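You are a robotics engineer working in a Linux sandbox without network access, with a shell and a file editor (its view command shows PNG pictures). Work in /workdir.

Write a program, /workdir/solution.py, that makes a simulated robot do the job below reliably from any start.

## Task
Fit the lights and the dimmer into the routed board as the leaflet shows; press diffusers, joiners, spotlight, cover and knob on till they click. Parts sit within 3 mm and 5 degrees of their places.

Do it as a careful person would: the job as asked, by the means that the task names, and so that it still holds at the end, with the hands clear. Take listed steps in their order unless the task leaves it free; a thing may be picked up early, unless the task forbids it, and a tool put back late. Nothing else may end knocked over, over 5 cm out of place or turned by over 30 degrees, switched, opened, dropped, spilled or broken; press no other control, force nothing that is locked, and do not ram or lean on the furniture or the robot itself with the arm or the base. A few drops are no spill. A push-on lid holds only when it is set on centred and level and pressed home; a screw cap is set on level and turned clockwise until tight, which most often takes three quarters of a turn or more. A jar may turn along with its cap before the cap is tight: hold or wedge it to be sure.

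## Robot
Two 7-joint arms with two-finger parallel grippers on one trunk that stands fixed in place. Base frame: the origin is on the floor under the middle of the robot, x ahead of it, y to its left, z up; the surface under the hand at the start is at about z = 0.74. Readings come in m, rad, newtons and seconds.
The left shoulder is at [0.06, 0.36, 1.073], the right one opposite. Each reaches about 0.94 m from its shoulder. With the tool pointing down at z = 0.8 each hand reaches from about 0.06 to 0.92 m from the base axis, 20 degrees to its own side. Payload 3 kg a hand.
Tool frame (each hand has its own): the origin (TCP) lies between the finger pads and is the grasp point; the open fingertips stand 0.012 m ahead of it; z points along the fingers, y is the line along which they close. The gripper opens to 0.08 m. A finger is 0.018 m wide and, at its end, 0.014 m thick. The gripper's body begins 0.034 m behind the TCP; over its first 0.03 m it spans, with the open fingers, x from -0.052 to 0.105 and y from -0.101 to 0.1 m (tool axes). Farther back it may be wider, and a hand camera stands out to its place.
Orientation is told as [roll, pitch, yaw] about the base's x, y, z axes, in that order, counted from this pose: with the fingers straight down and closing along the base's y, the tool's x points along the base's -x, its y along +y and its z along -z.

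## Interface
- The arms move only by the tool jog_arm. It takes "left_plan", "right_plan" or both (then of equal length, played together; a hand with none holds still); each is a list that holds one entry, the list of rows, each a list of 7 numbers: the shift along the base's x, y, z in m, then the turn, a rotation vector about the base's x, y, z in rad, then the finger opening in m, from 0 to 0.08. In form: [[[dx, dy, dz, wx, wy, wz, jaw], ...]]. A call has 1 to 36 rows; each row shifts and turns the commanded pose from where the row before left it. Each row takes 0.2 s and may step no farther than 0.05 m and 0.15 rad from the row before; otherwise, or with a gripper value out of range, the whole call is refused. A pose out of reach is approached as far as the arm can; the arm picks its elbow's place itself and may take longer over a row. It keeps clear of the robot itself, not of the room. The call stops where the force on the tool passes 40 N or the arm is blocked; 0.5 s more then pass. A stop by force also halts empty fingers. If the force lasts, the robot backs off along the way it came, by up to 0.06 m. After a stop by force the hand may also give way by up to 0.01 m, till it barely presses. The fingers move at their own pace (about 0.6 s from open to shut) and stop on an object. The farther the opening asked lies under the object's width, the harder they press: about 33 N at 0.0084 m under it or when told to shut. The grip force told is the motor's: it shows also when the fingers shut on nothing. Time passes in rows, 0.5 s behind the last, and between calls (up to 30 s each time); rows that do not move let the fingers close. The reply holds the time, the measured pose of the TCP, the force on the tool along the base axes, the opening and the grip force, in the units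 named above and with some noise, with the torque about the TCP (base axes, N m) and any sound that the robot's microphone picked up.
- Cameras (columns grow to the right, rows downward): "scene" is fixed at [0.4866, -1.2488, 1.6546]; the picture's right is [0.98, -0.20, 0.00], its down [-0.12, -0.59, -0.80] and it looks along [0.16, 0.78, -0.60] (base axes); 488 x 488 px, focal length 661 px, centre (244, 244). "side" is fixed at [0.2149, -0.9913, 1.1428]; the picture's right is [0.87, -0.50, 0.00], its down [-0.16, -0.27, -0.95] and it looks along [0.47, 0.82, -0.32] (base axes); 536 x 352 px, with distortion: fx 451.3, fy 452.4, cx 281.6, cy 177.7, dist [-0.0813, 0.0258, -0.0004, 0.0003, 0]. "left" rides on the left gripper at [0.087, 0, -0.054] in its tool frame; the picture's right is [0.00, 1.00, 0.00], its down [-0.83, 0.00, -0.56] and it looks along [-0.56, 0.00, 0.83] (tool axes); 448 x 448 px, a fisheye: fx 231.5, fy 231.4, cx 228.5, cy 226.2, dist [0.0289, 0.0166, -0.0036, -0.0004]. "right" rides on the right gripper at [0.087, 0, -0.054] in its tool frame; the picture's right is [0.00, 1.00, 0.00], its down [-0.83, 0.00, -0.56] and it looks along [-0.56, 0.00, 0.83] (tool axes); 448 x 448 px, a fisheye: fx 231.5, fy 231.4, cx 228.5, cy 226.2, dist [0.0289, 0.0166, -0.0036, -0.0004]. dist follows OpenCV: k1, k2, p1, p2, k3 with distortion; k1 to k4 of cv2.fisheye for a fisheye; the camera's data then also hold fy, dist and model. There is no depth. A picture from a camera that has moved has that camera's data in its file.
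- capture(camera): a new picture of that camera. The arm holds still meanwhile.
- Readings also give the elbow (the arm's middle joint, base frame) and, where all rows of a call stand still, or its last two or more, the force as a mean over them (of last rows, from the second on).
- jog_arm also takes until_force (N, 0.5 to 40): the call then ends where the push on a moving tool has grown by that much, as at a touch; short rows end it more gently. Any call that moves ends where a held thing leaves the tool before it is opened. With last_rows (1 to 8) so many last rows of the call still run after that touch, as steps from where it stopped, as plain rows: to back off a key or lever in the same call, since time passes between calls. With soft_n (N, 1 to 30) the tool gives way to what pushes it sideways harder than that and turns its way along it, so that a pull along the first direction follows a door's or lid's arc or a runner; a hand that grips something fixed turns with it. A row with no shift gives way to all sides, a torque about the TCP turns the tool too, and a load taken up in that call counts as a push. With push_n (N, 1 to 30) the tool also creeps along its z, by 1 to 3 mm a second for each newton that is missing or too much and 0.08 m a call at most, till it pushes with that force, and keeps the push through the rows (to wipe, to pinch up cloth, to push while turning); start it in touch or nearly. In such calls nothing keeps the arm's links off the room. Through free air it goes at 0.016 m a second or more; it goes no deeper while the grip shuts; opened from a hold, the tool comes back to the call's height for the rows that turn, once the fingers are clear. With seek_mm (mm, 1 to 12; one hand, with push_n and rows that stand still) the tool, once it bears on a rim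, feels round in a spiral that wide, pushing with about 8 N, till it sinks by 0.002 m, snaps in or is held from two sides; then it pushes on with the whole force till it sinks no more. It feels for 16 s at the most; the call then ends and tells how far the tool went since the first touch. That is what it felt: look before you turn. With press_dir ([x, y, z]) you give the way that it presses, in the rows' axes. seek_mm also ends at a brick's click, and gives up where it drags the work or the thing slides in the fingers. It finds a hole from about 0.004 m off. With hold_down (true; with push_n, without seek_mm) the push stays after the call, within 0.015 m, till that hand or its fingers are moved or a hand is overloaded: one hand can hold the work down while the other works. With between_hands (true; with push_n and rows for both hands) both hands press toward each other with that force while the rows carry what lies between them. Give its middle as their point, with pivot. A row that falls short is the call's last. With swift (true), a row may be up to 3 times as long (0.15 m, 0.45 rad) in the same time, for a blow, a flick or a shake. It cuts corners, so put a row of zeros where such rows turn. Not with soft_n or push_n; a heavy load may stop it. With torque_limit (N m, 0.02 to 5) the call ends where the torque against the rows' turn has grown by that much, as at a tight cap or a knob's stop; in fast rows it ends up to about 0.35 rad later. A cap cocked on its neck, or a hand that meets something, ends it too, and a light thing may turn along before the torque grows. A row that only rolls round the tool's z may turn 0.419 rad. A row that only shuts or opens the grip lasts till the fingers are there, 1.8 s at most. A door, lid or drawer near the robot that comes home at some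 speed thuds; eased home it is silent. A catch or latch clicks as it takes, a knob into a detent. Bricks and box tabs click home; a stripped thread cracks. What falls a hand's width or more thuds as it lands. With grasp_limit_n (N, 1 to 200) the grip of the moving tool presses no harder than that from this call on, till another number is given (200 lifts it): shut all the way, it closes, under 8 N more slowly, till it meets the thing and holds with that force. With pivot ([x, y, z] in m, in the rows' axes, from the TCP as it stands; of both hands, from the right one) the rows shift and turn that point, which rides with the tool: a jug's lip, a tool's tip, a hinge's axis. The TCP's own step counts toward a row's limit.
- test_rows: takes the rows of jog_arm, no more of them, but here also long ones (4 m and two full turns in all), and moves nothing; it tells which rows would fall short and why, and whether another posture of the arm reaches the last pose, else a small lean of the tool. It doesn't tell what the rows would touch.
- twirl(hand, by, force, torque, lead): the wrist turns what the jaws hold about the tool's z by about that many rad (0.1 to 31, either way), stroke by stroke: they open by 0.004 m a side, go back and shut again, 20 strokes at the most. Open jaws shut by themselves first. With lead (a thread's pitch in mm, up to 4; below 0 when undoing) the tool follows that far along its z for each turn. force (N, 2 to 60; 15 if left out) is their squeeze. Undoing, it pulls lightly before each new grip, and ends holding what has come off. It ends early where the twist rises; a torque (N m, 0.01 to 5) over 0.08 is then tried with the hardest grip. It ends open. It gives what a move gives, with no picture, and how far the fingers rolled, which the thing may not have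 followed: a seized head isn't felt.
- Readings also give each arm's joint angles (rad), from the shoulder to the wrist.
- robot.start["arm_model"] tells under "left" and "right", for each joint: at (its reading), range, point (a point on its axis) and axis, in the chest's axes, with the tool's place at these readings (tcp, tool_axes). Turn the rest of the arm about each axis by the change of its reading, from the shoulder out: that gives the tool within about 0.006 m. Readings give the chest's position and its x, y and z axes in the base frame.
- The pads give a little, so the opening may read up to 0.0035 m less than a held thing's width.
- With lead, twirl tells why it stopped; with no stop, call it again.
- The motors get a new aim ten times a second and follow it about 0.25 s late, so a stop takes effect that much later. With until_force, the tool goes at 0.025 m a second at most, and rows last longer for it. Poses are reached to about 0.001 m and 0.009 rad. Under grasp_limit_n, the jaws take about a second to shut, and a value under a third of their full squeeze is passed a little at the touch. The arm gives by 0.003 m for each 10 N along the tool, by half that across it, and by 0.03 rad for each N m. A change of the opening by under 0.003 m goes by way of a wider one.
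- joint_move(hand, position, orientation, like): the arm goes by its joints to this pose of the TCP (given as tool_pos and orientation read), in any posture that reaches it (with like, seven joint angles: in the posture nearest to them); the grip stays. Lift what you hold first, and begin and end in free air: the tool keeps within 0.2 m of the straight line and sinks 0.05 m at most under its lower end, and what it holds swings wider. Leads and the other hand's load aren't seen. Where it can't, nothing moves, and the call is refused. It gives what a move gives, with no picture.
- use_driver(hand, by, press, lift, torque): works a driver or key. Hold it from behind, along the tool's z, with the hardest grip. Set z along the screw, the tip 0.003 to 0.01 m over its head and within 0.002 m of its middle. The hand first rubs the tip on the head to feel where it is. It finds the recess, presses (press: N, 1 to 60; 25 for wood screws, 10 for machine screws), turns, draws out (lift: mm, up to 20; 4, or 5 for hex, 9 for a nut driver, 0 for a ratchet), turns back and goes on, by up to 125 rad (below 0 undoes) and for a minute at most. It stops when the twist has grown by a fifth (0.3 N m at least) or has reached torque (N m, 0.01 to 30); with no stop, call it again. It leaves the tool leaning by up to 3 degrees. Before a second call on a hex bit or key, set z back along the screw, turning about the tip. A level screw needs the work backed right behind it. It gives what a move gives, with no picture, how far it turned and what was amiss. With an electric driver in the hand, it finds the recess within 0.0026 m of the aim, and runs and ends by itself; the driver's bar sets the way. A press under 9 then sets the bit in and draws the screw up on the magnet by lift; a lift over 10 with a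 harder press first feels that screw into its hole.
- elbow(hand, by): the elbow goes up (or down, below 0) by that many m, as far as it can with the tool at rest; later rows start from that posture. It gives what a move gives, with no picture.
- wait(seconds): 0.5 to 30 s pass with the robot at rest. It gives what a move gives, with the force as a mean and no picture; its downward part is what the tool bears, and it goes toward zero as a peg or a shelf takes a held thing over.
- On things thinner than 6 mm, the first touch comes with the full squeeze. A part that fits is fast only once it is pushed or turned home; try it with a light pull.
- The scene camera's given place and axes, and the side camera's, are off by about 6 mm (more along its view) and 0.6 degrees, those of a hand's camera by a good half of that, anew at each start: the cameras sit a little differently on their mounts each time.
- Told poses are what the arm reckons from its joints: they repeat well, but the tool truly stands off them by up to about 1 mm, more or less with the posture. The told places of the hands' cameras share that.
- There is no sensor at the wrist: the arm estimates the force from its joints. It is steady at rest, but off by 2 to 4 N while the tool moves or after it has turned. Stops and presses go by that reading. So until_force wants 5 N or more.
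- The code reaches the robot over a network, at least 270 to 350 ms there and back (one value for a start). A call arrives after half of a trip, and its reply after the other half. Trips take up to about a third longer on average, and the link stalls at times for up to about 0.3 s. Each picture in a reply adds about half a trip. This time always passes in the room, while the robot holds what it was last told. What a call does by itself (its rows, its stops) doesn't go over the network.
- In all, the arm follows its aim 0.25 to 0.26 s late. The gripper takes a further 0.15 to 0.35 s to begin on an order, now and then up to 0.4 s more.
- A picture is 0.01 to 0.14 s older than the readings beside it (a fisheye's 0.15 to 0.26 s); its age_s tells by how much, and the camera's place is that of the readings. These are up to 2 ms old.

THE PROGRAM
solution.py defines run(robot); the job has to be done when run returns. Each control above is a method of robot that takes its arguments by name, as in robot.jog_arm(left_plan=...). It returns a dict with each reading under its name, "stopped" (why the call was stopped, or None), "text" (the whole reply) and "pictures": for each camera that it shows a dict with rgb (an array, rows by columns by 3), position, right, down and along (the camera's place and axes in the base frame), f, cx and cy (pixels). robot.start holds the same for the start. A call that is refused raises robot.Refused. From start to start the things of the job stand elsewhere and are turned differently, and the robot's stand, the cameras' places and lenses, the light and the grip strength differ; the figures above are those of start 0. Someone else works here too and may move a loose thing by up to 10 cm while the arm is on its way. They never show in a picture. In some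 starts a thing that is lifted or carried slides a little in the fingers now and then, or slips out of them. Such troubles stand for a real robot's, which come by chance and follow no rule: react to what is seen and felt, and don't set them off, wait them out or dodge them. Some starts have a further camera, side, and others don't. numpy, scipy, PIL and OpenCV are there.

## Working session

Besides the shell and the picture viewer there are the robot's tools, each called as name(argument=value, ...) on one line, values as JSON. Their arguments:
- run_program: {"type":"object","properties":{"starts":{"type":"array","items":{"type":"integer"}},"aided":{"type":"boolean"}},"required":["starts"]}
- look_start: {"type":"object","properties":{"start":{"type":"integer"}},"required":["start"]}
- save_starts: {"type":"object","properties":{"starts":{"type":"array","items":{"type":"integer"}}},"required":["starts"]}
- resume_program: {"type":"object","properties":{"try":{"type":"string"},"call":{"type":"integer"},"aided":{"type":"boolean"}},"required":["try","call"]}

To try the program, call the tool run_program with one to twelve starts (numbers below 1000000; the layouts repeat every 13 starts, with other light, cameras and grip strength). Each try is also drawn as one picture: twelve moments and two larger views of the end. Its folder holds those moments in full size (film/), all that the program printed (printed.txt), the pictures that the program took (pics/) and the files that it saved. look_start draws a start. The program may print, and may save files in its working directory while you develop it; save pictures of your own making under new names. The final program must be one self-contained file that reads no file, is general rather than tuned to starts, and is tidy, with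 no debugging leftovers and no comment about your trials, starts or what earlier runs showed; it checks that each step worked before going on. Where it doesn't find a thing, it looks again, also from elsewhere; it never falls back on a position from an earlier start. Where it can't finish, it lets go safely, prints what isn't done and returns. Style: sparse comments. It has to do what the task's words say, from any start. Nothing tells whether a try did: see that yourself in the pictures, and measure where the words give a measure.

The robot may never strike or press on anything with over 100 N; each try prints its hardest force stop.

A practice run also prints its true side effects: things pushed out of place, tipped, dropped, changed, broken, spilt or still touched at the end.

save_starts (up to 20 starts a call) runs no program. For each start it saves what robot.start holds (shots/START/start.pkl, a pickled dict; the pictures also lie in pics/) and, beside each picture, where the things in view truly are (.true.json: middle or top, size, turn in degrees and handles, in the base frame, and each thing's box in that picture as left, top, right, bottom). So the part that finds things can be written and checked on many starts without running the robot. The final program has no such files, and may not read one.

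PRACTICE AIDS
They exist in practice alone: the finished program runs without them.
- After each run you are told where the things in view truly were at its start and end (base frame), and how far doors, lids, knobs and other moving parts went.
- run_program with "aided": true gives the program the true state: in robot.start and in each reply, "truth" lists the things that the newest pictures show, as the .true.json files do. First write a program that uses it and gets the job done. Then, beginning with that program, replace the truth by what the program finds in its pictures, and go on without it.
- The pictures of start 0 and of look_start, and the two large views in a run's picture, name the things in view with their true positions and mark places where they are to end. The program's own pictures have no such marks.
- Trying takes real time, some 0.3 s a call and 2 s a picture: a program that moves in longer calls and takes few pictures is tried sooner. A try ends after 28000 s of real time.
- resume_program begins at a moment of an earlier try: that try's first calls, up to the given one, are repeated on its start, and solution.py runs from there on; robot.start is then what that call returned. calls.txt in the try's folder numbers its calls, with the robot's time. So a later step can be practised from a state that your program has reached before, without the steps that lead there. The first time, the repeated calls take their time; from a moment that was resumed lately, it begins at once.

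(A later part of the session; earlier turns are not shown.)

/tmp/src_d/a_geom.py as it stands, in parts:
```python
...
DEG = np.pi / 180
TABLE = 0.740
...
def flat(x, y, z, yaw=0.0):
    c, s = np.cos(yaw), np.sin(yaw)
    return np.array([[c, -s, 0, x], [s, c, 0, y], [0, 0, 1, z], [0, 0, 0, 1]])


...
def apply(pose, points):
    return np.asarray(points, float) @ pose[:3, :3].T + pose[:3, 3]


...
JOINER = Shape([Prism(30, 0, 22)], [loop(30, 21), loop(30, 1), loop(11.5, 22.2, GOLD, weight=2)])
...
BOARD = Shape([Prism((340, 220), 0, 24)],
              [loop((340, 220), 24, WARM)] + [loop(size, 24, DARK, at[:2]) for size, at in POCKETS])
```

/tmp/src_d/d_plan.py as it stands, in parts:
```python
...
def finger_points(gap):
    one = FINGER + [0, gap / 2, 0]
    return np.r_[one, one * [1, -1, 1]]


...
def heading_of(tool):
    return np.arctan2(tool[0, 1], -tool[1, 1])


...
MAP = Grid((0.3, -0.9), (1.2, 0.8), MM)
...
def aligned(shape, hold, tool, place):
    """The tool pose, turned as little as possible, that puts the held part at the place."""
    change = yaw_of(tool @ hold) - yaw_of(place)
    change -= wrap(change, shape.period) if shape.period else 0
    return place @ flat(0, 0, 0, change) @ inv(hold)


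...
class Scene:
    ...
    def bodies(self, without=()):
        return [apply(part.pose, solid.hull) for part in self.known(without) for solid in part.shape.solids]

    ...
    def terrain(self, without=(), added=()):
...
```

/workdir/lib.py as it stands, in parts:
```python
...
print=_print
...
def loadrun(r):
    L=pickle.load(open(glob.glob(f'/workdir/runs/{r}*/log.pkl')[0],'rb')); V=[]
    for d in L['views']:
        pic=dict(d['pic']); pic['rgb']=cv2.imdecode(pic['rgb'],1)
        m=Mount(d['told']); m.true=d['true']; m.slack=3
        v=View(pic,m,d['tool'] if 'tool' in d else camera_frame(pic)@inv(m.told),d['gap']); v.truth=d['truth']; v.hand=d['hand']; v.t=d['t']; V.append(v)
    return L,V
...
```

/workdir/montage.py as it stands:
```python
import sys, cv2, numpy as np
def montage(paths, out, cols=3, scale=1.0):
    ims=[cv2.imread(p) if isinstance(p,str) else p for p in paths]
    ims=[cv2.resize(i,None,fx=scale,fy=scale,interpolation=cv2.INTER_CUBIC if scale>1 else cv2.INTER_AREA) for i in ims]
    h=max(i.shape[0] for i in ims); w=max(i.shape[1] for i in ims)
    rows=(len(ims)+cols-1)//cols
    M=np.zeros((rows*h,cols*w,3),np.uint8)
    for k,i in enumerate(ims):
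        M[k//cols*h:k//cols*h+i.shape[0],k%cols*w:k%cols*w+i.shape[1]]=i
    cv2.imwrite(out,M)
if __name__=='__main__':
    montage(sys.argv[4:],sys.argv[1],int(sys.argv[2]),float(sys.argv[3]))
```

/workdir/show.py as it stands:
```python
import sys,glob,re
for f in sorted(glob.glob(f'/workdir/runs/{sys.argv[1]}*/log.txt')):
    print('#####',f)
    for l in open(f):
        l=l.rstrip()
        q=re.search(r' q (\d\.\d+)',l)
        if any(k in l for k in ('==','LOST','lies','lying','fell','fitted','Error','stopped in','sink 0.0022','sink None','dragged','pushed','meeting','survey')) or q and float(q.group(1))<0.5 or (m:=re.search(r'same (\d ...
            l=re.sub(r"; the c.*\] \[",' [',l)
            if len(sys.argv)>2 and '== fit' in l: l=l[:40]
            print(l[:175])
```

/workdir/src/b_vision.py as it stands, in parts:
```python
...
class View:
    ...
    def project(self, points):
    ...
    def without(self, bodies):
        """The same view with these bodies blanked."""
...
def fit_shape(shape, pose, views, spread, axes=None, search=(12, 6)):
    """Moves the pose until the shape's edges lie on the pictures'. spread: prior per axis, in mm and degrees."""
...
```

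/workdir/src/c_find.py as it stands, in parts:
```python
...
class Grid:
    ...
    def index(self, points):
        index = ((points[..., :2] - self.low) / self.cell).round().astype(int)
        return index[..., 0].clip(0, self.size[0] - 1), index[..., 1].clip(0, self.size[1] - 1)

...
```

```bash
cd /workdir; python show.py 021_start55 | cut -c1-170
```

```text
##### /workdir/runs/021_start55/log.txt
  64.1 survey []
  64.1 == set down joiner R c4.3 lean 20 (0.593 -0.134 h-60)>(0.602 -0.256 h-71) strain 0.00 0.00
  95.5 == set down long diffuser L c5.1 lean 20 (0.632 0.091 h85)>(0.682 0.368 h154) strain 0.00 0.00
 110.6   v18 confirm short light bar q 0.25 seen 0.38 at [0.6307, 0.2689, 0.7401] yaw 18.6 truth d [0.7 0.9 0.1] tilt 0/0
 124.5 == pull board L c0.0 lean 10 (0.706 0.005 h94)>(0.576 0.005 h94) strain 0.07 0.00
 131.6   v22 confirm long light bar q 0.00 seen 0.00 at [0.804, 0.2476, 0.74] yaw 168.0 truth d [1.  0.6 0. ] tilt 0/0
 131.6   v22 confirm short light bar q 0.20 seen 0.09 at [0.6305, 0.2687, 0.7402] yaw 17.9 truth d [0.5 0.7 0.2] tilt 0/0
 131.6   v22 confirm dimmer module q 0.00 seen 0.00 at [0.7638, -0.2227, 0.7401] yaw 81.7 truth d [0.8 1.3 0.1] tilt 0/0
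 146.9 == fit long light bar L c2.5 lean 0 (0.804 0.248 h168)>(0.727 0.017 h94) strain 0.02 0.00
 152.5   v25 confirm short light bar q 0.00 seen 0.00 at [0.6302, 0.2682, 0.7402] yaw 18.4 truth d [0.2 0.2 0.2] tilt 0/0
 152.5   v25 confirm short diffuser q 0.00 seen 0.00 at [0.6377, 0.3375, 0.7399] yaw 162.3 truth d [-0.3  0.5  0.2] tilt 0/0
 160.2    [left] stopped in row 7 (left hand): the held thing left the tool [0.785, 0.19, 0.802] F [ 1.4 -1.7  0.5]
 160.2 LOST long light bar at [0.785, 0.19, 0.802] real
 160.2    lies [([0.798, 0.225, 0.749], 90)]
 194.2   v29 lying long light bar sup 0.64 ev 88 at [0.798, 0.226, 0.749] levels [0.74] truth d [-0.1  0.7  0.1] tilt 90/90
 194.2 == stand up long light bar L c6.4 lean 20 (0.798 0.226 h168)>- strain 0.00 0.00
 198.6   v33 confirm short light bar q 0.00 seen 0.00 at [0.6302, 0.2682, 0.7402] yaw 18.4 truth d [0.2 0.2 0.2] tilt 0/0
 198.6   v33 confirm short diffuser q 0.00 seen 0.00 at [0.6377, 0.3375, 0.7399] yaw 162.3 truth d [-0.3  0.5  0.2] tilt 0/0
 225.0 meeting left [-0.6, 1.045, 1.189, 1.918, -0.398, 0.38, -2.525] [-0.791, 0.799, 1.257, 2.155, 0.058, 0.353, -3.374]
 245.1   v35 gripped long light bar q 0.29 seen 0.73 at [0.6579, -0.044, 0.943] yaw 22.5 truth d [-0.9  0.6 -0.2] tilt 170/10
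 251.4   v36 hand same 0.19 [ 0.1 -0.  -0.5  0.  -0.1  0.1] slid 0.36 [-2.9 -0.1 -3.2  0.   0.5  0.2] truth d [0.1 0.4 1.1] tilt 180/0
 284.9   v38 lying long light bar sup 0.21 ev -28 at [0.551, -0.341, 0.748] levels [0.74] truth d [-156.1   89.8   -0. ] tilt 180/180
 304.6   v42 lying long light bar sup 0.43 ev 25 at [0.724, -0.431, 0.748] levels [0.74] truth d [16.9  0.1 -0.4] tilt 180/90
 304.6 == stand up long light bar R c6.4 lean 20 (0.724 -0.431 h94)>- strain 0.00 0.00
 308.9   v46 confirm dimmer knob q 0.00 seen 0.00 at [0.6612, -0.2814, 0.74] yaw 0.0 truth d [ 1.2  0.6 -0. ] tilt 0/0
 312.1    [right] stopped in row 9 (right hand): the force on the tool changed by as much as was asked; the  ["stopped in row 9 (right hand): the force on the tool change
 344.5   v48 lying long light bar sup 0.53 ev 60 at [0.707, -0.43, 0.748] levels [0.74]
 344.5 == stand up long light bar R c6.4 lean 20 (0.707 -0.430 h94)>- strain 0.00 0.00
 353.1   v52 confirm dimmer knob q 0.00 seen 0.00 at [0.6612, -0.2814, 0.74] yaw 0.0
 381.6 meeting right [-0.183, 0.665, 0.651, 1.73, 0.635, 0.674, -3.163] [-0.707, 1.056, 1.285, 1.915, -0.377, 0.541, -2.995]
 401.6   v54 gripped long light bar q 0.23 seen 0.70 at [0.6986, 0.015, 0.9492] yaw 160.1 truth d [ 2.4 -1.3  0.2] tilt 89/6
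 407.0   v55 hand same 0.02 [ 0.   0.1 -0.1 -0.  -0.   0. ] slid 0.33 [ -1.5  -0.4 -10.5   0.    0.4  -0. ] truth d [2.  0.2 0.9] tilt 90/0
 442.3   v57 lying long light bar sup 0.66 ev 95 at [0.791, 0.242, 0.749] levels [0.74] truth d [-0.   0.3  0.1] tilt 90/90
 442.3 == stand up long light bar L c6.4 lean 20 (0.791 0.242 h-176)>- strain 0.00 0.00
 450.1   v61 confirm short light bar q 0.00 seen 0.00 at [0.6302, 0.2682, 0.7402] yaw 18.4 truth d [0.2 0.2 0.2] tilt 0/0
 472.4 meeting left [0.044, 0.525, 0.459, 1.861, 1.019, 0.59, -0.796] [-0.215, 0.518, 0.614, 1.84, 0.824, 0.682, -0.061]
 491.3   v63 gripped long light bar q 0.23 seen 0.71 at [0.6558, -0.0547, 0.9485] yaw -15.0 truth d [2.2 0.  0. ] tilt 160/20
 497.5   v64 hand same 0.20 [-0.   0.1 -0.2 -0.   0.1  0.2] slid 0.33 [-0.2 -0.1 -5.1  0.   3.1  0.1] truth d [0.2 1.6 2.4] tilt 178/0
 530.8   v66 lying long light bar sup 0.32 ev -5 at [0.56, -0.351, 0.746] levels [0.74, 0.762]
 555.9   v70 lying long light bar sup 0.44 ev 27 at [0.689, -0.427, 0.748] levels [0.74]
 555.9 == stand up long light bar R c6.4 lean 20 (0.689 -0.427 h94)>- strain 0.00 0.00
 564.2   v74 confirm dimmer knob q 0.00 seen 0.00 at [0.6612, -0.2814, 0.74] yaw 0.0
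 564.2   v74 confirm long light bar q 0.42 seen 0.91 at [0.6809, -0.4274, 0.7481] yaw 93.8
 567.2    [right] stopped in row 8 (right hand): the force on the tool changed by as much as was asked; the  ["stopped in row 8 (right hand): the force on the tool change
 600.7   v76 lying long light bar sup 0.68 ev 59 at [0.706, -0.432, 0.748] levels [0.74] truth d [ 0.7  0.3 -0.2] tilt 180/180
 600.7 == stand up long light bar R c5.2 lean 0 (0.706 -0.432 h-86)>- strain 0.00 0.00
 632.2 meeting right [-0.604, 1.309, 1.134, 1.716, 0.827, 0.714, -2.838] [-0.468, 0.852, 0.817, 1.84, 1.326, 1.012, -3.0]
 694.5   v85 lying long light bar sup 0.74 ev 269 at [0.794, 0.242, 0.748] levels [0.74] truth d [0.4 0.9 0. ] tilt 0/0
 694.5 == fit long light bar L c3.1 lean 10 (0.815 0.243 h4)>(0.726 0.038 h94) strain 0.00 0.09
 729.6 == fit medium light bar L c3.2 lean 30 (0.921 0.400 h-3)>(0.666 -0.113 h4) strain 0.83 0.00
 736.0   v93 confirm medium diffuser q 0.00 seen 0.00 at [0.8107, 0.3445, 0.7398] yaw 116.1 truth d [-0.3  0.5  0.1] tilt 0/0
 766.1 == fit short light bar L c2.0 lean 20 (0.630 0.268 h-162)>(0.667 0.137 h-176) strain 0.00 0.00
 799.5 == fit long diffuser L c2.3 lean 10 (0.682 0.369 h153)>(0.727 0.017 h94) strain 0.00 0.36
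 825.8 == fit medium diffuser L c2.4 lean 10 (0.811 0.345 h116)>(0.666 -0.113 h4) strain 0.39 0.00
 842.7   v106 hand same 0.50 [ 0.8 -0.  -0.3  0.   0.5  0. ] slid 0.71 [-0.8  0.  -2.6 -0.   2.3  0. ] truth d [-0.2 -0.1  4.3] tilt 0/0
 844.6   v107 hand same 0.65 [-0. -0. -0.  0.  0.  0.] slid 0.81 [ 0.9 -0.  -1.5  0.  -2.3  0. ] truth d [-0.5  0.1  2.1] tilt 2/0
 857.0 == fit short diffuser L c2.2 lean 20 (0.638 0.337 h162)>(0.667 0.137 h-176) strain 0.00 0.00
 883.0 == fit joiner L c2.8 lean 20 (0.605 -0.259 h-42)>(0.721 0.144 h49) strain 0.37 0.00
 913.8 == fit joiner R c2.4 lean 20 (0.658 -0.228 h-45)>(0.738 -0.111 h-41) strain 0.00 0.00
 958.0 == fit joiner R c2.1 lean 20 (0.635 -0.384 h120)>(0.596 -0.118 h154) strain 0.00 0.00
 973.6    [right] stopped in row 10 (right hand): the held thing left the tool [0.616, -0.254, 0.809] F [-0.6  0.7 -0.7]
 973.6 LOST joiner at [0.616, -0.254, 0.809] real
 973.6    lies [([0.718, 0.141, 0.765], 0), ([0.736, -0.108, 0.765], 0), ([0.631, -0.358, 0.751], 0)]
1007.9   v122 lying joiner sup 0.71 ev 102 at [0.632, -0.357, 0.751] levels [0.74] truth d [ 0.6  0.7 -0.2] tilt 0/0
1007.9 == fit joiner R c2.0 lean 20 (0.632 -0.357 h-165)>(0.596 -0.118 h-146) strain 0.00 0.00
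1033.0 == fit spotlight R c2.0 lean 20 (0.776 -0.329 h-105)>(0.627 0.010 h-71) strain 0.00 0.00
1059.6     sink 0.0022 off [-0.4 -0.2  0.7  0.1  0.   0.5] Fz 0.3 [2.  2.3 0.4] gap 0.0529
1066.6 == fit dimmer module R c2.1 lean 10 (0.763 -0.224 h172)>(0.592 0.132 h-176) strain 0.00 0.00
1099.8 == drag dimmer cover R c5.7 lean 40 (0.925 -0.341 h-14)>(0.850 -0.343 h-14) strain 0.60 0.60
1118.2     dragged off [ 1.5  1.6  0.9 -0.1 -0.3 -0.3] Fz 8.5 [ 2.7 -8.5  0.3] gap 0.0000
1153.7   v138 lying dimmer cover sup 0.75 ev 155 at [0.848, -0.337, 0.747] levels [0.74] truth d [0.7 0.9 0.5] tilt 0/0
1153.7 == fit dimmer cover R c2.5 lean 20 (0.848 -0.337 h-73)>(0.592 0.133 h4) strain 0.59 0.00
1172.2   v144 hand same 0.26 [ 0.4 -0.  -0.2  0.   0.  -0. ] slid 0.72 [ 2.   0.1 -9.9  0.  -5.1 -0. ] truth d [-0.9  0.2 10.1] tilt 5/0
1172.2   v144 board board q 0.08 seen 0.12 at [0.6564, 0.0132, 0.7402] yaw -85.4 truth d [ 33.4 -44.9   0.2] tilt 0/0
1172.2   v144 board board q 0.13 seen 0.19 at [0.6573, -0.002, 0.7402] yaw -82.8 truth d [ 34.3 -60.    0.2] tilt 0/0
1174.2   v145 board board q 0.06 seen 0.14 at [0.6581, 0.0122, 0.74] yaw -85.7 truth d [ 35.1 -45.8   0. ] tilt 0/0
1174.2   v145 board board q 0.12 seen 0.20 at [0.6588, 0.0009, 0.74] yaw -87.4 truth d [ 35.8 -57.1  -0. ] tilt 0/0
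1217.8   v148 lying dimmer cover sup 0.40 ev 27 at [0.694, -0.017, 0.805] levels [0.764, 0.782, 0.78] truth d [ 35.7 157.5  58.5] tilt 0/89
1228.6 == stand up dimmer cover R c3.2 lean 10 (0.694 -0.017 h3)>- strain 0.00 0.00
1237.1   v154 confirm dimmer cover q 0.35 seen 0.43 at [0.6844, -0.0184, 0.8053] yaw 91.4 truth d [ 33.9 156.7  58.5] tilt 0/89
1281.7   v156 lying dimmer cover sup 0.79 ev 180 at [0.659, -0.174, 0.747] levels [0.74] truth d [0.6 0.8 0.2] tilt 0/0
1281.7 == fit dimmer cover R c2.1 lean 10 (0.659 -0.174 h2)>(0.561 0.181 h3) strain 0.00 0.00
1311.9 == fit dimmer knob R c2.0 lean 20 (0.661 -0.282 h-75)>(0.561 0.181 h-42) strain 0.00 0.00
1329.9   v165 hand same 0.70 [-0.  -0.   0.1 -0.  -0.2 -0. ] slid 0.79 [ 0.6 -0.   0.6 -0.  -1.6 -0. ] truth d [-0.4  1.2 -0.4] tilt 0/0
1360.2     pushed off [-0.6 -0.9  0.2 -0.3  0.1  0.3] Fz 1.2 [-4.5  0.7  1.2] gap 0.0799
all parts fitted
```

```bash
cd /workdir && for s in 48 49 50 51 52 53 54; do python show.py 021_start$s s | grep -v "== fit" | cut -c1-150; done
```

```text
##### /workdir/runs/021_start48/log.txt
  64.2 survey []
  64.2 == set down dimmer module R c4.5 lean 20 (0.611 -0.059 h-66)>(0.698 -0.190 h-118) strain 0.00 0.00
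  88.7    [right] stopped in row 7 (right hand): the held thing left the tool [0.644, -0.109, 0.805] F [ 2.5  1.  -0.4]
  88.7 LOST dimmer module at [0.644, -0.109, 0.805] real
  88.7    lies [([0.611, -0.056, 0.759], 0)]
 114.2   v17 lying dimmer module sup 0.73 ev 189 at [0.611, -0.056, 0.75] levels [0.74] truth d [-0.3  0.5  0.2] tilt 0/0
 114.2 == set down dimmer module R c4.5 lean 20 (0.611 -0.056 h124)>(0.698 -0.190 h152) strain 0.00 0.00
 138.8 == pull board L c0.0 lean 10 (0.693 0.049 h92)>(0.653 0.049 h92) strain 0.00 0.00
 168.7   v29 confirm medium light bar q 0.00 seen 0.00 at [0.5941, 0.3912, 0.7399] yaw 102.5 truth d [ 0.1  0.2 -0.1] tilt 0/0
 168.7   v29 confirm short light bar q 0.00 seen 0.00 at [0.5961, 0.2462, 0.7399] yaw 77.0 truth d [-0.9  0.2 -0.1] tilt 0/0
 223.9     sink 0.0022 off [ 0.3  0.3 -0.2  0.1  0.2  0.1] Fz -1.2 [-0.5 -2.2 -0.2] gap 0.0174
 276.2   v41 confirm long diffuser q 0.01 seen 1.00 at [0.7683, 0.3177, 0.74] yaw 6.2 truth d [60.3  5.7  0.3] tilt 0/0
 310.2   v43 lying long diffuser sup 0.82 ev 235 at [0.708, 0.311, 0.747] levels [0.74] truth d [ 0.4 -0.9 -0. ] tilt 0/0
 426.0   v59 confirm spotlight q 0.00 seen 0.00 at [0.6299, -0.2507, 0.7398] yaw -0.0 truth d [-0.1  0.3 -0.2] tilt 0/0
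 496.1   v68 lying joiner sup 0.27 ev -14 at [0.639, -0.246, 0.754] levels [0.762, 0.74] truth d [-139.9  -74.     3.4] tilt 0/119
 516.8   v72 lying joiner sup 0.20 ev -25 at [0.821, -0.404, 0.755] levels [0.74] truth d [  41.9 -232.2    4.1] tilt 0/90
 551.4   v77 lying joiner sup 0.74 ev 108 at [0.779, -0.172, 0.751] levels [0.74] truth d [-0.2  0.4  0.3] tilt 0/0
 578.9   v86 hand same 0.35 [ 1.2  0.  -0.7 -0.   0.1  0. ] slid 0.49 [ 0.   0.  -2.5 -0.  -0.6  0. ] truth d [0.1 0.5 2.5] tilt 0/0
 610.5   v88 lying joiner sup 0.28 ev -13 at [0.636, -0.243, 0.755] levels [0.762, 0.74] truth d [-141.9  -71.9    4.5] tilt 0/167
 641.9   v93 lying joiner sup 0.71 ev 101 at [0.777, -0.171, 0.751] levels [0.74] truth d [-0.6  0.4  0.2] tilt 0/0
 699.5     sink 0.0022 off [-0.7  0.2  0.3 -0.1 -0.3 -0.1] Fz 1.0 [-1.8 -1.3 -1.5] gap 0.0524
 784.2    [right] stopped in row 12 (right hand): the held thing left the tool [0.828, -0.149, 0.802] F [ 0.1 -0.1  1.7]
 784.2 LOST dimmer knob at [0.828, -0.149, 0.802] real
 784.2    lies [([0.875, -0.239, 0.749], 0)]
 808.7   v115 lying dimmer knob sup 0.79 ev 50 at [0.875, -0.238, 0.749] levels [0.74] truth d [ 0.1  0.5 -0.1] tilt 0/0
 831.2   v121 hand same 0.78 [ 0.1  0.   0.1  0.  -0.1  0. ] slid 0.86 [ 0.4 -0.   0.9  0.   2.9 -0. ] truth d [-0.9 -0.4 -0. ] tilt 0/0
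 859.6     pushed off [ 2.3 -0.6 -0.3 -0.2 -0.1  0.4] Fz 7.7 [-8.8  0.   7.7] gap 0.0800
all parts fitted
##### /workdir/runs/021_start49/log.txt
  67.3 survey []
  67.3 == set down dimmer cover R c4.6 lean 20 (0.602 -0.122 h-88)>(0.746 -0.219 h-119) strain 0.00 0.00
  84.8   v13 confirm dimmer module q 0.02 seen 1.00 at [0.6629, -0.193, 0.7401] yaw 76.1 truth d [69.9 37.   0.1] tilt 0/0
 112.4   v15 lying dimmer module sup 0.73 ev 196 at [0.593, -0.23, 0.75] levels [0.74] truth d [ 0.1 -0.2  0.3] tilt 0/0
 112.4 == set down dimmer cover R c4.5 lean 20 (0.602 -0.122 h-88)>(0.682 -0.179 h-119) strain 0.00 0.00
 135.8 == pull board L c0.0 lean 10 (0.678 0.062 h91)>(0.653 0.062 h91) strain 0.00 0.00
 194.9 == drag medium light bar L c6.0 lean 40 (0.879 0.405 h48)>(0.829 0.349 h48) strain 0.01 0.00
 205.5   v31 confirm short light bar q 0.00 seen 0.00 at [0.7779, 0.2897, 0.7401] yaw 24.0 truth d [-0.1 -0.3  0.1] tilt 0/0
 205.5   v31 confirm long diffuser q 0.00 seen 0.00 at [0.6889, 0.3586, 0.74] yaw 178.7 truth d [-0.1 -0.4  0.3] tilt 0/0
 218.6     dragged off [ 2.4 -0.8 -2.7 -0.2 -0.8  0.4] Fz 8.3 [-4.6  4.3 15.8] gap 0.0000
 251.3   v33 lying medium light bar sup 0.73 ev 166 at [0.827, 0.347, 0.748] levels [0.74, 0.756] truth d [-0.1  0.1 -0. ] tilt 0/0
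 259.9   v37 confirm short light bar q 0.26 seen 0.25 at [0.7775, 0.2897, 0.7401] yaw 23.8 truth d [-0.5 -0.3  0.1] tilt 0/0
 366.8    [left] stopped in row 25 (left hand): the held thing left the tool [0.728, -0.019, 0.802] F [-1.3 -1.6  2. ]
 366.8 LOST medium diffuser at [0.728, -0.019, 0.802] real
 366.8    lies [([0.705, 0.092, 0.772], 0)]
 395.6   v52 lying medium diffuser sup 0.80 ev 155 at [0.705, 0.092, 0.771] levels [0.764, 0.754] truth d [-0.4 -0.4 -0. ] tilt 0/0
 536.9   v70 hand same 0.28 [ 0.8  0.  -0.2 -0.  -0.1 -0. ] slid 0.70 [ 0.5 -0.  -3.5 -0.  -0.7 -0. ] truth d [-0.4 -0.3  4.7] tilt 1/0
 564.0   v73 hand same 0.58 [ 0.4 -0.  -0.6  0.  -0.3  0. ] slid 0.88 [-0.7 -0.1 -2.8  0.   1.9 -0. ] truth d [-0.2 -0.3  3. ] tilt 1/0
 576.7     sink 0.0022 off [-0.4 -0.1  0.7  0.4  0.2  0. ] Fz 0.7 [-1.3  0.6  2.9] gap 0.0521
 610.2 LOST dimmer module at [0.677, 0.189, 0.798] real
 610.2    lies [([0.675, 0.189, 0.782], 3)]
 642.1   v79 lying dimmer module sup 0.70 ev 173 at [0.676, 0.188, 0.77] levels [0.754, 0.764, 0.754] truth d [-0.2 -0.5  0.4] tilt 14/14
 642.1 == stand up dimmer module L c2.1 lean 0 (0.676 0.188 h-179)>- strain 0.00 0.00
 696.0   v87 lying dimmer module sup 0.75 ev 207 at [0.674, 0.294, 0.751] levels [0.74] truth d [-0.4 -0.1  0.7] tilt 0/0
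 807.5     pushed off [ 1.6 -1.1  0.2  0.2 -0.1  0.1] Fz 6.3 [-9.   0.4  6.3] gap 0.0799
all parts fitted
##### /workdir/runs/021_start50/log.txt
  63.7 survey ['joiner']
  98.3   v13 lying joiner sup 0.76 ev 111 at [0.606, -0.436, 0.751] levels [0.74] truth d [-0.3 -0.1  0.1] tilt 0/0
  98.3 == set down dimmer module R c4.3 lean 20 (0.620 -0.110 h-178)>(0.618 -0.267 h149) strain 0.00 0.00
 122.6 == pull board R c0.0 lean 10 (0.694 -0.032 h-91)>(0.564 -0.032 h-91) strain 0.00 0.00
 260.1   v37 confirm short diffuser q 0.00 seen 0.00 at [0.6373, 0.2707, 0.7399] yaw 150.5 truth d [ 0.3 -0.3  0.2] tilt 0/0
 310.4     sink 0.0022 off [ 0.2  1.2 -0.5  0.1  0.2 -0.3] Fz 1.8 [1.8 0.  1. ] gap 0.0169
 352.4   v46 confirm dimmer knob q 0.00 seen 0.00 at [0.6551, -0.3561, 0.7399] yaw 0.0 truth d [ 0.1 -1.1 -0.1] tilt 0/0
 380.9   v49 confirm dimmer knob q 0.00 seen 0.00 at [0.6551, -0.3561, 0.7399] yaw 0.0 truth d [ 0.1 -1.1 -0.1] tilt 0/0
 428.0     sink 0.0022 off [ 0.6  0.6 -0.5  0.3 -0.1  0.1] Fz 0.5 [-0.6  0.7  0.8] gap 0.0286
 458.3     sink 0.0022 off [ 0.2  0.5  0.8  0.3  0.1 -0.1] Fz 1.4 [ 0.1 -1.1 -0.3] gap 0.0521
 547.3   v67 hand same 0.78 [ 0.1 -0.   0.1  0.  -0.1  0. ] slid 0.90 [ 1.  -0.   1.5  0.   2.4  0. ] truth d [ 1.  -0.5 -0.3] tilt 0/0
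 575.6     pushed off [ 1.3  0.3 -0.6  0.3 -0.  -0. ] Fz 2.8 [-7.2  1.5  2.8] gap 0.0799
all parts fitted
##### /workdir/runs/021_start51/log.txt
  72.3 survey []
  72.3 == set down short light bar L c4.6 lean 10 (0.632 0.270 h101)>(0.778 0.450 h146) strain 0.00 0.00
 110.4 == pull board L c0.0 lean 10 (0.712 0.073 h86)>(0.597 0.073 h86) strain 0.00 0.00
 117.5   v18 confirm long diffuser q 0.00 seen 0.00 at [0.6834, 0.3418, 0.7401] yaw 174.6 truth d [ 0.4 -0.2  0.4] tilt 0/0
 170.2   v25 confirm short light bar q 0.00 seen 0.00 at [0.7788, 0.451, 0.74] yaw 147.1 truth d [-0.2 -0.   0. ] tilt 0/0
 170.2   v25 confirm medium diffuser q 0.47 seen 0.18 at [0.7284, 0.4207, 0.7398] yaw 147.1 truth d [4.4 1.7 0.1] tilt 0/0
 226.2     sink 0.0022 off [ 0.6  0.1 -0.9 -0.1  0.1 -0.1] Fz 0.3 [1.6 0.5 0.2] gap 0.0172
 317.3 == set down joiner R c4.8 lean 20 (0.750 -0.193 h-90)>(0.690 -0.149 h-78) strain 0.00 0.00
 469.2     sink 0.0022 off [-0.6  0.4  0.4 -0.1  0.2 -0.1] Fz 0.7 [-0.3 -0.8 -0.6] gap 0.0520
 570.3   v68 hand same 0.84 [ 0.   0.   0.1  0.  -0.2  0. ] slid 0.91 [ 0.5  0.   0.5  0.  -1.1  0. ] truth d [ 0.2  0.3 -0.1] tilt 0/0
 599.5     pushed off [ 1.2  0.3 -0.1  0.2  0.   0.2] Fz 2.1 [-3.3  1.5  2.1] gap 0.0796
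all parts fitted
##### /workdir/runs/021_start52/log.txt
  62.0 survey []
  62.0 == set down short diffuser R c4.5 lean 20 (0.606 0.046 h-173)>(0.626 -0.300 h175) strain 0.00 0.00
  82.4   v13 confirm short diffuser q 0.01 seen 1.00 at [0.6048, 0.0476, 0.7399] yaw 7.7 truth d [12.8 62.6  0.2] tilt 0/0
 109.7   v15 lying short diffuser sup 0.82 ev 145 at [0.592, -0.015, 0.747] levels [0.74] truth d [-0.3 -0.2 -0.2] tilt 0/0
 109.7 == set down short diffuser R c4.4 lean 20 (0.592 -0.015 h179)>(0.626 -0.316 h145) strain 0.00 0.00
 134.8 == pull board R c0.0 lean 10 (0.688 -0.081 h-95)>(0.588 -0.081 h-95) strain 0.00 0.00
 140.1   v24 confirm spotlight q 0.00 seen 0.00 at [0.7257, -0.3495, 0.7399] yaw -0.0 truth d [-0.3  0.5 -0.1] tilt 0/0
 209.3   v33 hand same 0.65 [-0.1  0.  -0.2 -0.   0.2  0. ] slid 0.71 [-1.1  0.  -1.4 -0.   1.2  0. ] truth d [ 1.1 -0.  -0.4] tilt 0/0
 323.9   v45 confirm spotlight q 0.45 seen 0.37 at [0.7325, -0.3516, 0.74] yaw -0.0 truth d [ 6.5 -1.6  0. ] tilt 0/0
 443.6   v59 hand same 0.71 [-0.1  0.   0.2  0.   0.4 -0. ] slid 0.77 [-0.8  0.  -0.4  0.   1.4 -0. ] truth d [-0.   0.5  0.1] tilt 0/1
 455.3     sink 0.0022 off [-0.5  0.   0.7 -0.5  0.1  0. ] Fz 0.9 [ 3.2 -2.6  0.8] gap 0.0527
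 561.2     pushed off [ 1.2 -0.5 -0.1  0.1 -0.2 -0.2] Fz 2.1 [-5.6 -1.2  2.1] gap 0.0798
all parts fitted
##### /workdir/runs/021_start53/log.txt
  63.3 survey []
  63.3 == set down dimmer module R c4.3 lean 20 (0.581 -0.220 h-84)>(0.698 -0.335 h-118) strain 0.00 0.00
  94.9 == pull board R c0.0 lean 10 (0.667 -0.039 h-88)>(0.567 -0.039 h-88) strain 0.00 0.00
 101.1   v17 confirm joiner q 0.00 seen 0.00 at [0.6211, -0.3147, 0.74] yaw -0.0 truth d [ 0.1 -0.7  0. ] tilt 0/0
 101.1   v17 confirm joiner q 0.00 seen 0.00 at [0.7623, -0.2841, 0.7401] yaw -0.0 truth d [ 0.3 -0.1  0.1] tilt 0/0
 101.1   v17 confirm dimmer module q 0.00 seen 0.00 at [0.6991, -0.3346, 0.74] yaw -28.1 truth d [ 0.1 -0.6  0. ] tilt 0/0
 127.9   v20 confirm long light bar q 0.06 seen 1.00 at [0.677, 0.1839, 0.7398] yaw 178.0 truth d [-70.   18.9  -0.2] tilt 0/0
 154.3   v22 lying long light bar sup 0.75 ev 275 at [0.747, 0.166, 0.748] levels [0.74] truth d [ 0.1  1.1 -0.2] tilt 0/0
 452.1   v59 lying joiner sup 0.72 ev 103 at [0.658, -0.266, 0.751] levels [0.74] truth d [-0.2 -0.1  0.2] tilt 0/0
 496.9    [right] stopped in row 20 (right hand): the held thing left the tool [0.617, -0.166, 0.813] F [-0.6  0.7  0.8]
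 496.9 LOST spotlight at [0.617, -0.166, 0.813] real
 496.9    lies [([0.616, -0.274, 0.751], 0)]
 534.4   v71 lying spotlight sup 0.85 ev 100 at [0.616, -0.274, 0.751] levels [0.74] truth d [-0.  -0.4 -0. ] tilt 0/0
 561.1     sink 0.0022 off [-0.2  0.5  0.9 -0.2  0.3  0. ] Fz 2.2 [ 0.7 -2.   0.7] gap 0.0526
 584.7   v80 hand same 0.32 [ 0.9  0.  -0.1  0.   0.1  0. ] slid 0.74 [ 0.3  0.  -3.6 -0.   0.5 -0. ] truth d [ 1.4 -0.   4.3] tilt 1/0
 601.8 == drag dimmer cover R c6.0 lean 40 (0.942 -0.284 h5)>(0.868 -0.271 h5) strain 1.04 0.58
 618.8     dragged off [ 1.4 -1.   0.  -0.  -0.1 -0.1] Fz 5.0 [ 6.5 -0.8  7.5] gap 0.0000
 643.7   v84 lying dimmer cover sup 0.72 ev 119 at [0.869, -0.272, 0.748] levels [0.74] truth d [ 0.1 -1.   1. ] tilt 0/0
 689.7   v93 hand same 0.87 [ 0.1  0.   0.2 -0.  -0.1 -0. ] slid 0.95 [ 0.9 -0.   0.9 -0.  -0.9 -0. ] truth d [ 0.6 -0.4 -0.6] tilt 0/1
 716.8     pushed off [ 0.5 -0.7 -0.9  0.3  0.   0.1] Fz 0.4 [-4.6 -0.2  0.4] gap 0.0796
all parts fitted
##### /workdir/runs/021_start54/log.txt
  64.2 survey []
  64.2 == pull board R c0.0 lean 10 (0.587 -0.037 h-88)>(0.517 -0.037 h-88) strain 0.00 0.00
 114.4   v17 hand same 0.55 [-0.2 -0.1 -0.7  0.   1.  -0.1] slid 0.74 [ 0.1 -0.  -2.7 -0.   0.1 -0.1] truth d [ 0.  -0.3  2.6] tilt 0/1
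 137.3   v19 confirm medium diffuser q 0.00 seen 0.00 at [0.6592, 0.3044, 0.7401] yaw 3.5 truth d [0.2 0.4 0.4] tilt 0/0
 189.8    [left] stopped in row 11 (left hand): the held thing left the tool [0.677, 0.051, 0.803] F [0.9 1.4 1.1]
 189.8 LOST short light bar at [0.677, 0.051, 0.803] real
 189.8    lies [([0.767, 0.111, 0.748], 0)]
 217.6   v27 lying short light bar sup 0.79 ev 157 at [0.766, 0.112, 0.748] levels [0.74] truth d [-0.5  0.7 -0.3] tilt 0/0
 268.0    [left] stopped in row 16 (left hand): the held thing left the tool [0.668, 0.024, 0.803] F [ 0.  -0.7  0.5]
 268.0 LOST long diffuser at [0.668, 0.024, 0.803] real
 268.0    lies [([0.706, 0.091, 0.748], 0)]
 303.1   v39 lying long diffuser sup 0.84 ev 208 at [0.706, 0.091, 0.747] levels [0.74] truth d [-0.2  0.2 -0.1] tilt 0/0
 303.1 == stand up long diffuser L c6.0 lean 10 (0.706 0.091 h-178)>- strain 0.00 0.00
 307.1   v43 confirm short diffuser q 0.00 seen 0.00 at [0.6048, 0.2076, 0.7397] yaw 63.6 truth d [-0.2  0.6  0. ] tilt 0/0
 357.0   v47 lying long diffuser sup 0.85 ev 252 at [0.706, 0.114, 0.747] levels [0.74] truth d [ 0.3  0.2 -0.3] tilt 0/0
 438.3    [left] stopped in row 12 (left hand): the held thing left the tool [0.574, 0.047, 0.81] F [-0.8  1.8 -1.2]
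 438.3 LOST short diffuser at [0.574, 0.047, 0.81] real
 438.3    lies [([0.601, 0.151, 0.748], 0)]
 470.9   v61 lying short diffuser sup 0.80 ev 135 at [0.601, 0.151, 0.747] levels [0.74] truth d [ 0.3 -0.2 -0. ] tilt 0/0
 510.4   v68 confirm spotlight q 0.37 seen 0.41 at [0.7344, -0.2155, 0.7404] yaw -0.0 truth d [-1.6 -5.5  0.4] tilt 0/0
 531.0 == set down joiner R c5.8 lean 20 (0.828 -0.454 h-45)>(0.650 0.121 h2) strain 0.00 0.00
 608.6   v79 confirm dimmer cover q 0.00 seen 0.00 at [0.8257, -0.3079, 0.7402] yaw 76.4 truth d [-0.3  0.1  0.7] tilt 0/0
 608.6   v79 confirm joiner q 0.37 seen 1.00 at [0.9345, -0.3557, 0.7399] yaw 0.0 truth d [-0.5  0.3 -0.1] tilt 0/0
 613.7   v80 gripped joiner q 0.40 seen 0.77 at [0.9345, -0.3554, 0.7401] yaw 0.0 truth d [-0.5  0.7  0.1] tilt 0/0
 656.9     sink 0.0022 off [-0.3 -0.1  0.6  0.5  0.1  0.1] Fz 0.9 [ 0.1 -0.3  0. ] gap 0.0528
 747.0   v94 hand same 0.86 [ 0.  -0.  -0.1  0.  -0.1 -0. ] slid 0.97 [-0.2 -0.  -1.4  0.  -0.5  0. ] truth d [-0.5  1.  -0.1] tilt 0/1
 773.0     pushed off [ 1.4  0.1 -0.2  0.3 -0.2  0.3] Fz 2.6 [-7.9  0.1  2.6] gap 0.0798
all parts fitted
```

```bash
cd /workdir && awk '$1>440 && $1<650' runs/021_start48/log.txt | cut -c1-170; echo; awk '$1>385 && $1<455' runs/021_start53/log.txt | cut -c1-170; cat > /tmp/a.py <<'E'
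from lib import *
L,V=loadrun('021_start55')
rows=[]
for rec in L['lost']:
    if rec['name']!='long light bar' or rec['views'][0] not in (29,42,57): continue
    ims=[]
    for k in rec['views']:
        v=V[k]; c=v.project(apply(rec['pose'],[0,0,0.008])).clip(110,338)
        ims.append(cv2.resize(cv2.getRectSubPix(v.rgb[:,:,::-1].astype(np.uint8),(300,300),(224.,200.)),(450,450),interpolation=cv2.INTER_CUBIC))
    rows.append(np.hstack(ims))
cv2.imwrite('v/a.png',np.vstack(rows))
E
PYTHONPATH=. python /tmp/a.py
```

```text
 440.3     over off [-0.2 -0.5 12.1 -0.  -0.1 -0. ] Fz 0.0 [ 0.   0.  -0.2] gap 0.0288
 442.1     sink 0.0012 off [ 0.1  0.2 -0.  -0.  -0.1 -0. ] Fz 1.7 [ 0.6 -0.2  1.5] gap 0.0288
 443.9    [right]  ['heard: snap'] [0.813, -0.069, 0.78] F [0.2 0.4 3.4]
 443.9     press off [-0.2  0.2  0.7 -0.  -0.1 -0. ] Fz 3.6 [0.2 0.4 3.4] gap 0.0288
 446.9 == fit joiner R c2.0 lean 10 (0.800 -0.231 h-45)>(0.671 -0.075 h-27) strain 0.00 0.00
 450.4   v62 confirm dimmer module q 0.82 seen 0.42 at [0.6978, -0.19, 0.74] yaw 153.0 truth d [-0.2  0.   0. ] tilt 0/0
 450.4   v62 confirm joiner q 0.71 seen 1.00 at [0.7998, -0.2304, 0.7401] yaw 0.0 truth d [-0.2  0.6  0.1] tilt 0/0
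 455.4   v63 gripped joiner q 0.78 seen 0.70 at [0.7994, -0.2307, 0.7402] yaw 0.0 truth d [-0.6  0.3  0.2] tilt 0/0
 459.7   v64 hand same 0.69 [-0.1 -0.  -0.  -0.  -0.1 -0. ] slid 0.70 [-0.2 -0.  -0.2 -0.  -0.5 -0. ] truth d [-0.2  0.1  0.6] tilt 0/0
 459.7   v64 board board q 0.91 seen 0.19 at [0.7347, 0.0542, 0.7399] yaw -86.8 truth d [-0.3  0.1 -0.1] tilt 0/0
 461.5   v65 board board q 0.94 seen 0.38 at [0.7349, 0.0546, 0.7399] yaw -87.0 truth d [-0.2  0.6 -0.1] tilt 0/0
 465.5   v66 hand same 0.56 [ 0.   0.1 -0.  -0.   0.1  0. ] slid 0.58 [-0.4  0.2 -0.3 -0.   0.4  0. ] truth d [-0.4  0.3  0.4] tilt 1/0
 472.8   v67 confirm dimmer module q 0.81 seen 1.00 at [0.6973, -0.1896, 0.7399] yaw 152.2 truth d [-0.7  0.4 -0.1] tilt 0/0
 472.8      blob joiner [0.708, -0.142] sup 0.35 ev 0 True
 472.8      blob joiner [0.688, -0.104] sup 0.48 ev 6 False
 472.8      blob joiner [0.82, -0.402] sup 0.38 ev 1 True
 472.8      blob joiner [0.682, -0.144] sup 0.27 ev -3 False
 472.8      blob joiner [0.658, -0.238] sup 0.67 ev 8 True
 472.8      blob joiner [0.716, -0.102] sup 0.49 ev 5 False
 472.8      blob joiner [0.562, -0.146] sup 0.22 ev -6 False
 472.8      blob joiner [0.708, -0.168] sup 0.55 ev 7 False
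 496.1   v68 lying joiner sup 0.27 ev -14 at [0.639, -0.246, 0.754] levels [0.762, 0.74] truth d [-139.9  -74.     3.4] tilt 0/119
 516.8   v72 lying joiner sup 0.20 ev -25 at [0.821, -0.404, 0.755] levels [0.74] truth d [  41.9 -232.2    4.1] tilt 0/90
 521.5   v76 confirm dimmer module q 0.85 seen 1.00 at [0.6978, -0.1897, 0.74] yaw 152.5 truth d [-0.2  0.3 -0. ] tilt 0/0
 521.5      blob joiner [0.868, -0.056] sup 0.33 ev -0 False
 521.5      blob joiner [0.654, -0.228] sup 0.38 ev 1 True
 521.5      blob joiner [0.784, -0.168] sup 0.58 ev 12 True
 521.5      blob joiner [0.768, -0.086] sup 0.40 ev 3 False
 521.5      blob joiner [0.722, -0.176] sup 0.44 ev 3 False
 521.5      blob joiner [0.864, -0.082] sup 0.35 ev 0 True
 521.5      blob joiner [0.772, -0.128] sup 0.37 ev 1 True
 521.5      blob joiner [0.89, -0.006] sup 0.23 ev -6 False
 551.4   v77 lying joiner sup 0.74 ev 108 at [0.779, -0.172, 0.751] levels [0.74] truth d [-0.2  0.4  0.3] tilt 0/0
 556.1   v81 board board q 0.95 seen 0.52 at [0.7352, 0.0541, 0.7398] yaw -87.0 truth d [ 0.2  0.1 -0.2] tilt 0/0
 556.1 == fit joiner R c2.1 lean 10 (0.779 -0.172 h-45)>(0.672 -0.074 h-27) strain 0.00 0.00
 564.2   v82 confirm dimmer module q 0.91 seen 0.45 at [0.6977, -0.1896, 0.74] yaw 152.5 truth d [-0.3  0.4  0. ] tilt 0/0
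 564.2   v82 confirm joiner q 0.63 seen 1.00 at [0.7787, -0.1714, 0.7403] yaw 0.0 truth d [-0.3  0.6  0.3] tilt 0/0
 569.1   v83 gripped joiner q 0.69 seen 0.69 at [0.7788, -0.171, 0.7403] yaw 0.0 truth d [-0.2  1.   0.3] tilt 0/0
 573.0   v84 hand same 0.66 [-0.1 -0.  -0.  -0.  -0.  -0. ] slid 0.66 [-0.2 -0.  -0.2 -0.  -0.2 -0. ] truth d [-0.9  0.3  0.3] tilt 0/0
 573.0   v84 board board q 0.90 seen 0.19 at [0.7348, 0.0544, 0.7401] yaw -86.9 truth d [-0.2  0.4  0.1] tilt 0/0
 574.9   v85 board board q 0.94 seen 0.39 at [0.7346, 0.0543, 0.7401] yaw -86.9 truth d [-0.4  0.3  0.1] tilt 0/0
 578.9   v86 hand same 0.35 [ 1.2  0.  -0.7 -0.   0.1  0. ] slid 0.49 [ 0.   0.  -2.5 -0.  -0.6  0. ] truth d [0.1 0.5 2.5] tilt 0/0
 586.2   v87 confirm dimmer module q 0.79 seen 1.00 at [0.6974, -0.1897, 0.74] yaw 152.2 truth d [-0.6  0.3 -0. ] tilt 0/0
 586.2      blob joiner [0.712, -0.144] sup 0.29 ev -2 False
 586.2      blob joiner [0.82, -0.404] sup 0.36 ev 1 False
 586.2      blob joiner [0.656, -0.236] sup 0.43 ev 3 True
 586.2      blob joiner [0.69, -0.104] sup 0.42 ev 3 False
 586.2      blob joiner [0.708, -0.204] sup 0.47 ev 5 False
 586.2      blob joiner [0.716, -0.102] sup 0.45 ev 4 False
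 586.2      blob joiner [0.718, -0.17] sup 0.40 ev 1 False
 586.2      blob joiner [0.846, -0.4] sup 0.28 ev -3 False
 610.5   v88 lying joiner sup 0.28 ev -13 at [0.636, -0.243, 0.755] levels [0.762, 0.74] truth d [-141.9  -71.9    4.5] tilt 0/167
 616.4   v92 confirm dimmer module q 0.86 seen 1.00 at [0.6977, -0.1901, 0.74] yaw 152.5 truth d [-0.3 -0.1  0. ] tilt 0/0
 616.4      blob joiner [0.778, -0.172] sup 0.79 ev 29 True
 616.4      blob joiner [0.822, -0.416] sup 0.49 ev 7 False
 616.4      blob joiner [0.87, -0.416] sup 0.71 ev 15 False
 616.4      blob joiner [0.664, -0.246] sup 0.44 ev 3 True
 616.4      blob joiner [0.726, -0.192] sup 0.58 ev 8 False
 616.4      blob joiner [0.878, -0.442] sup 0.66 ev 11 False
 616.4      blob joiner [0.782, -0.086] sup 0.69 ev 5 True
 616.4      blob joiner [0.716, -0.218] sup 0.56 ev 7 False
 641.9   v93 lying joiner sup 0.71 ev 101 at [0.777, -0.171, 0.751] levels [0.74] truth d [-0.6  0.4  0.2] tilt 0/0
 646.6   v97 board board q 0.95 seen 0.52 at [0.7351, 0.0539, 0.7397] yaw -87.0 truth d [ 0.1 -0.1 -0.3] tilt 0/0
 646.6 == fit joiner R c2.1 lean 10 (0.777 -0.171 h-30)>(0.672 -0.075 h-27) strain 0.00 0.00

 385.9     over off [-0.1 -0.2 18.2  0.2 -0.1  0. ] Fz 0.0 [-0.6  0.2 -1.4] gap 0.0289
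 387.2     over off [ 0.1 -0.2 14.7  0.2 -0.1  0. ] Fz 0.0 [ 0.4 -0.1  0.1] gap 0.0289
 388.4     over off [ 0.3 -0.  12.1 -0.4  0.2 -0. ] Fz 0.0 [ 0.4  0.2 -1.2] gap 0.0289
 390.2     sink 0.0012 off [-0.2 -0.   0.1  0.3 -0.1 -0.1] Fz 0.6 [-0.1 -0.1 -0.6] gap 0.0289
 392.1    [right]  ['heard: snap'] [0.722, -0.166, 0.779] F [-2.4 -0.5  6.5]
 392.1     press off [-0.1  0.2  0.8  0.2 -0.1 -0.1] Fz 7.7 [-2.4 -0.5  6.5] gap 0.0289
 395.1 == fit joiner R c2.0 lean 10 (0.762 -0.284 h-45)>(0.579 -0.166 h-29) strain 0.00 0.00
 398.6   v53 confirm dimmer module q 0.86 seen 0.92 at [0.6985, -0.3352, 0.7402] yaw -28.2 truth d [-0.5 -1.2  0.2] tilt 0/0
 398.6   v53 confirm joiner q 0.74 seen 1.00 at [0.7616, -0.2842, 0.7402] yaw 0.0 truth d [-0.4 -0.2  0.2] tilt 0/0
 403.7   v54 gripped joiner q 0.75 seen 0.70 at [0.7612, -0.2845, 0.7404] yaw 0.0 truth d [ 0.3 -0.5  0.4] tilt 0/0
 408.3   v55 hand same 0.69 [-0.1 -0.   0.1  0.   0.2 -0. ] slid 0.70 [-0.2 -0.   0.   0.   0.7 -0. ] truth d [ 0.3 -0.7  1. ] tilt 0/0
 408.3   v55 board board q 0.93 seen 0.28 at [0.6477, -0.0398, 0.7401] yaw -89.2 truth d [ 0.7 -0.8  0.1] tilt 0/0
 410.2   v56 board board q 0.94 seen 0.40 at [0.6477, -0.0396, 0.7401] yaw -89.2 truth d [ 0.7 -0.7  0.1] tilt 0/0
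 416.6   v57 hand same 0.75 [-0.   0.   0.  -0.   0.1  0. ] slid 0.76 [-0.2  0.  -0.1 -0.   0.5  0. ] truth d [0.9 0.2 0.5] tilt 0/0
 423.9   v58 confirm dimmer module q 0.78 seen 1.00 at [0.6992, -0.336, 0.74] yaw -27.7 truth d [ 0.2 -2.   0. ] tilt 0/0
 423.9      blob joiner [0.626, -0.49] sup 0.43 ev 2 True
 423.9      blob joiner [0.748, -0.222] sup 0.35 ev 0 True
 423.9      blob joiner [0.778, -0.156] sup 0.39 ev 2 True
 423.9      blob joiner [0.744, -0.172] sup 0.46 ev 4 False
 423.9      blob joiner [0.7, -0.31] sup 0.65 ev 10 False
 423.9      blob joiner [0.742, -0.086] sup 0.49 ev 4 False
 423.9      blob joiner [0.662, -0.258] sup 0.74 ev 12 True
 423.9      blob joiner [0.71, -0.136] sup 0.61 ev 8 False
 452.1   v59 lying joiner sup 0.72 ev 103 at [0.658, -0.266, 0.751] levels [0.74] truth d [-0.2 -0.1  0.2] tilt 0/0Traceback (most recent call last):
  File "/tmp/a.py", line 1, in <module>
    from lib import *
  File "/workdir/lib.py", line 2, in <module>
    exec(''.join(open(f).read() for f in sorted(glob.glob('/workdir/src/*.py'))))
    ~~~~^^^^^^^^^^^^^^^^^^^^^^^^^^^^^^^^^^^^^^^^^^^^^^^^^^^^^^^^^^^^^^^^^^^^^^^^^
  File "<string>", line 7, in <module>
ModuleNotFoundError: No module named 'cv2'
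```

```bash
cd /workdir && python /tmp/a.py; cat > /tmp/c.py <<'E'
from lib import *
for r,k,b,si in (('021_start48',64,(0.7347,0.0542,-86.8),8),('021_start48',84,(0.7348,0.0544,-86.9),8),('021_start53',55,(0.6477,-0.0398,-89.2),8)):
    L,V=loadrun(r); v=V[k]; hold=[h for i,n,h in L['hand'] if i==k][0]
    sc=Scene([]); sc.board=flat(b[0],b[1],TABLE,b[2]*DEG)
    for p in sc.parts[:6]: p.pose=sc.board@p.seat; p.seated=True
    part=min(sc.parts[6:9],key=lambda p:norm((sc.board@p.seat)[:2,3]-v.tool[:2,3]))
    bf=fit_shape(BOARD,sc.board,[v.without([apply(v.tool@hold,JOINER.hull)]+sc.bodies())],(1.5,1.5,.6,.25,.25,.6),search=(6,)).pose
    home=aligned(JOINER,hold,v.tool,bf@part.seat); T=sc.terrain()
    pts=finger_points(v.gap); w=apply(home,pts); d=T.height[MAP.index(w)]-w[:,2]
    print(r,k,'seat',(bf@part.seat)[:3,3].round(4).tolist(),'sink',d.max(),'pt',pts[d.argmax()]*1e3,'in board',apply(inv(sc.board),w[d.argmax()])*1e3,'heading',heading_of(home)/DEG,heading_of(v.tool)/DEG,'gap',v.gap)
E
python /tmp/c.py
```

```text
021_start48 64 seat [0.6716, -0.0745, 0.7534] sink -0.0009583147689338212 pt [-9.  27.9 12. ] in board [145.55 -90.07  24.96] heading -26.9433207871208 -26.943021571835736 gap 0.0288
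021_start48 84 seat [0.6716, -0.0742, 0.7536] sink 0.011147022829502862 pt [  9.   -17.77  12.  ] in board [115.53 -50.9   28.35] heading -27.02030490555105 -27.020268700070208 gap 0.0288
021_start53 55 seat [0.5794, -0.1658, 0.7537] sink 0.011888407449809013 pt [  9.   -17.82  12.  ] in board [115.03 -51.15  27.61] heading -29.331510267861358 -29.331373825334783 gap 0.0289
```

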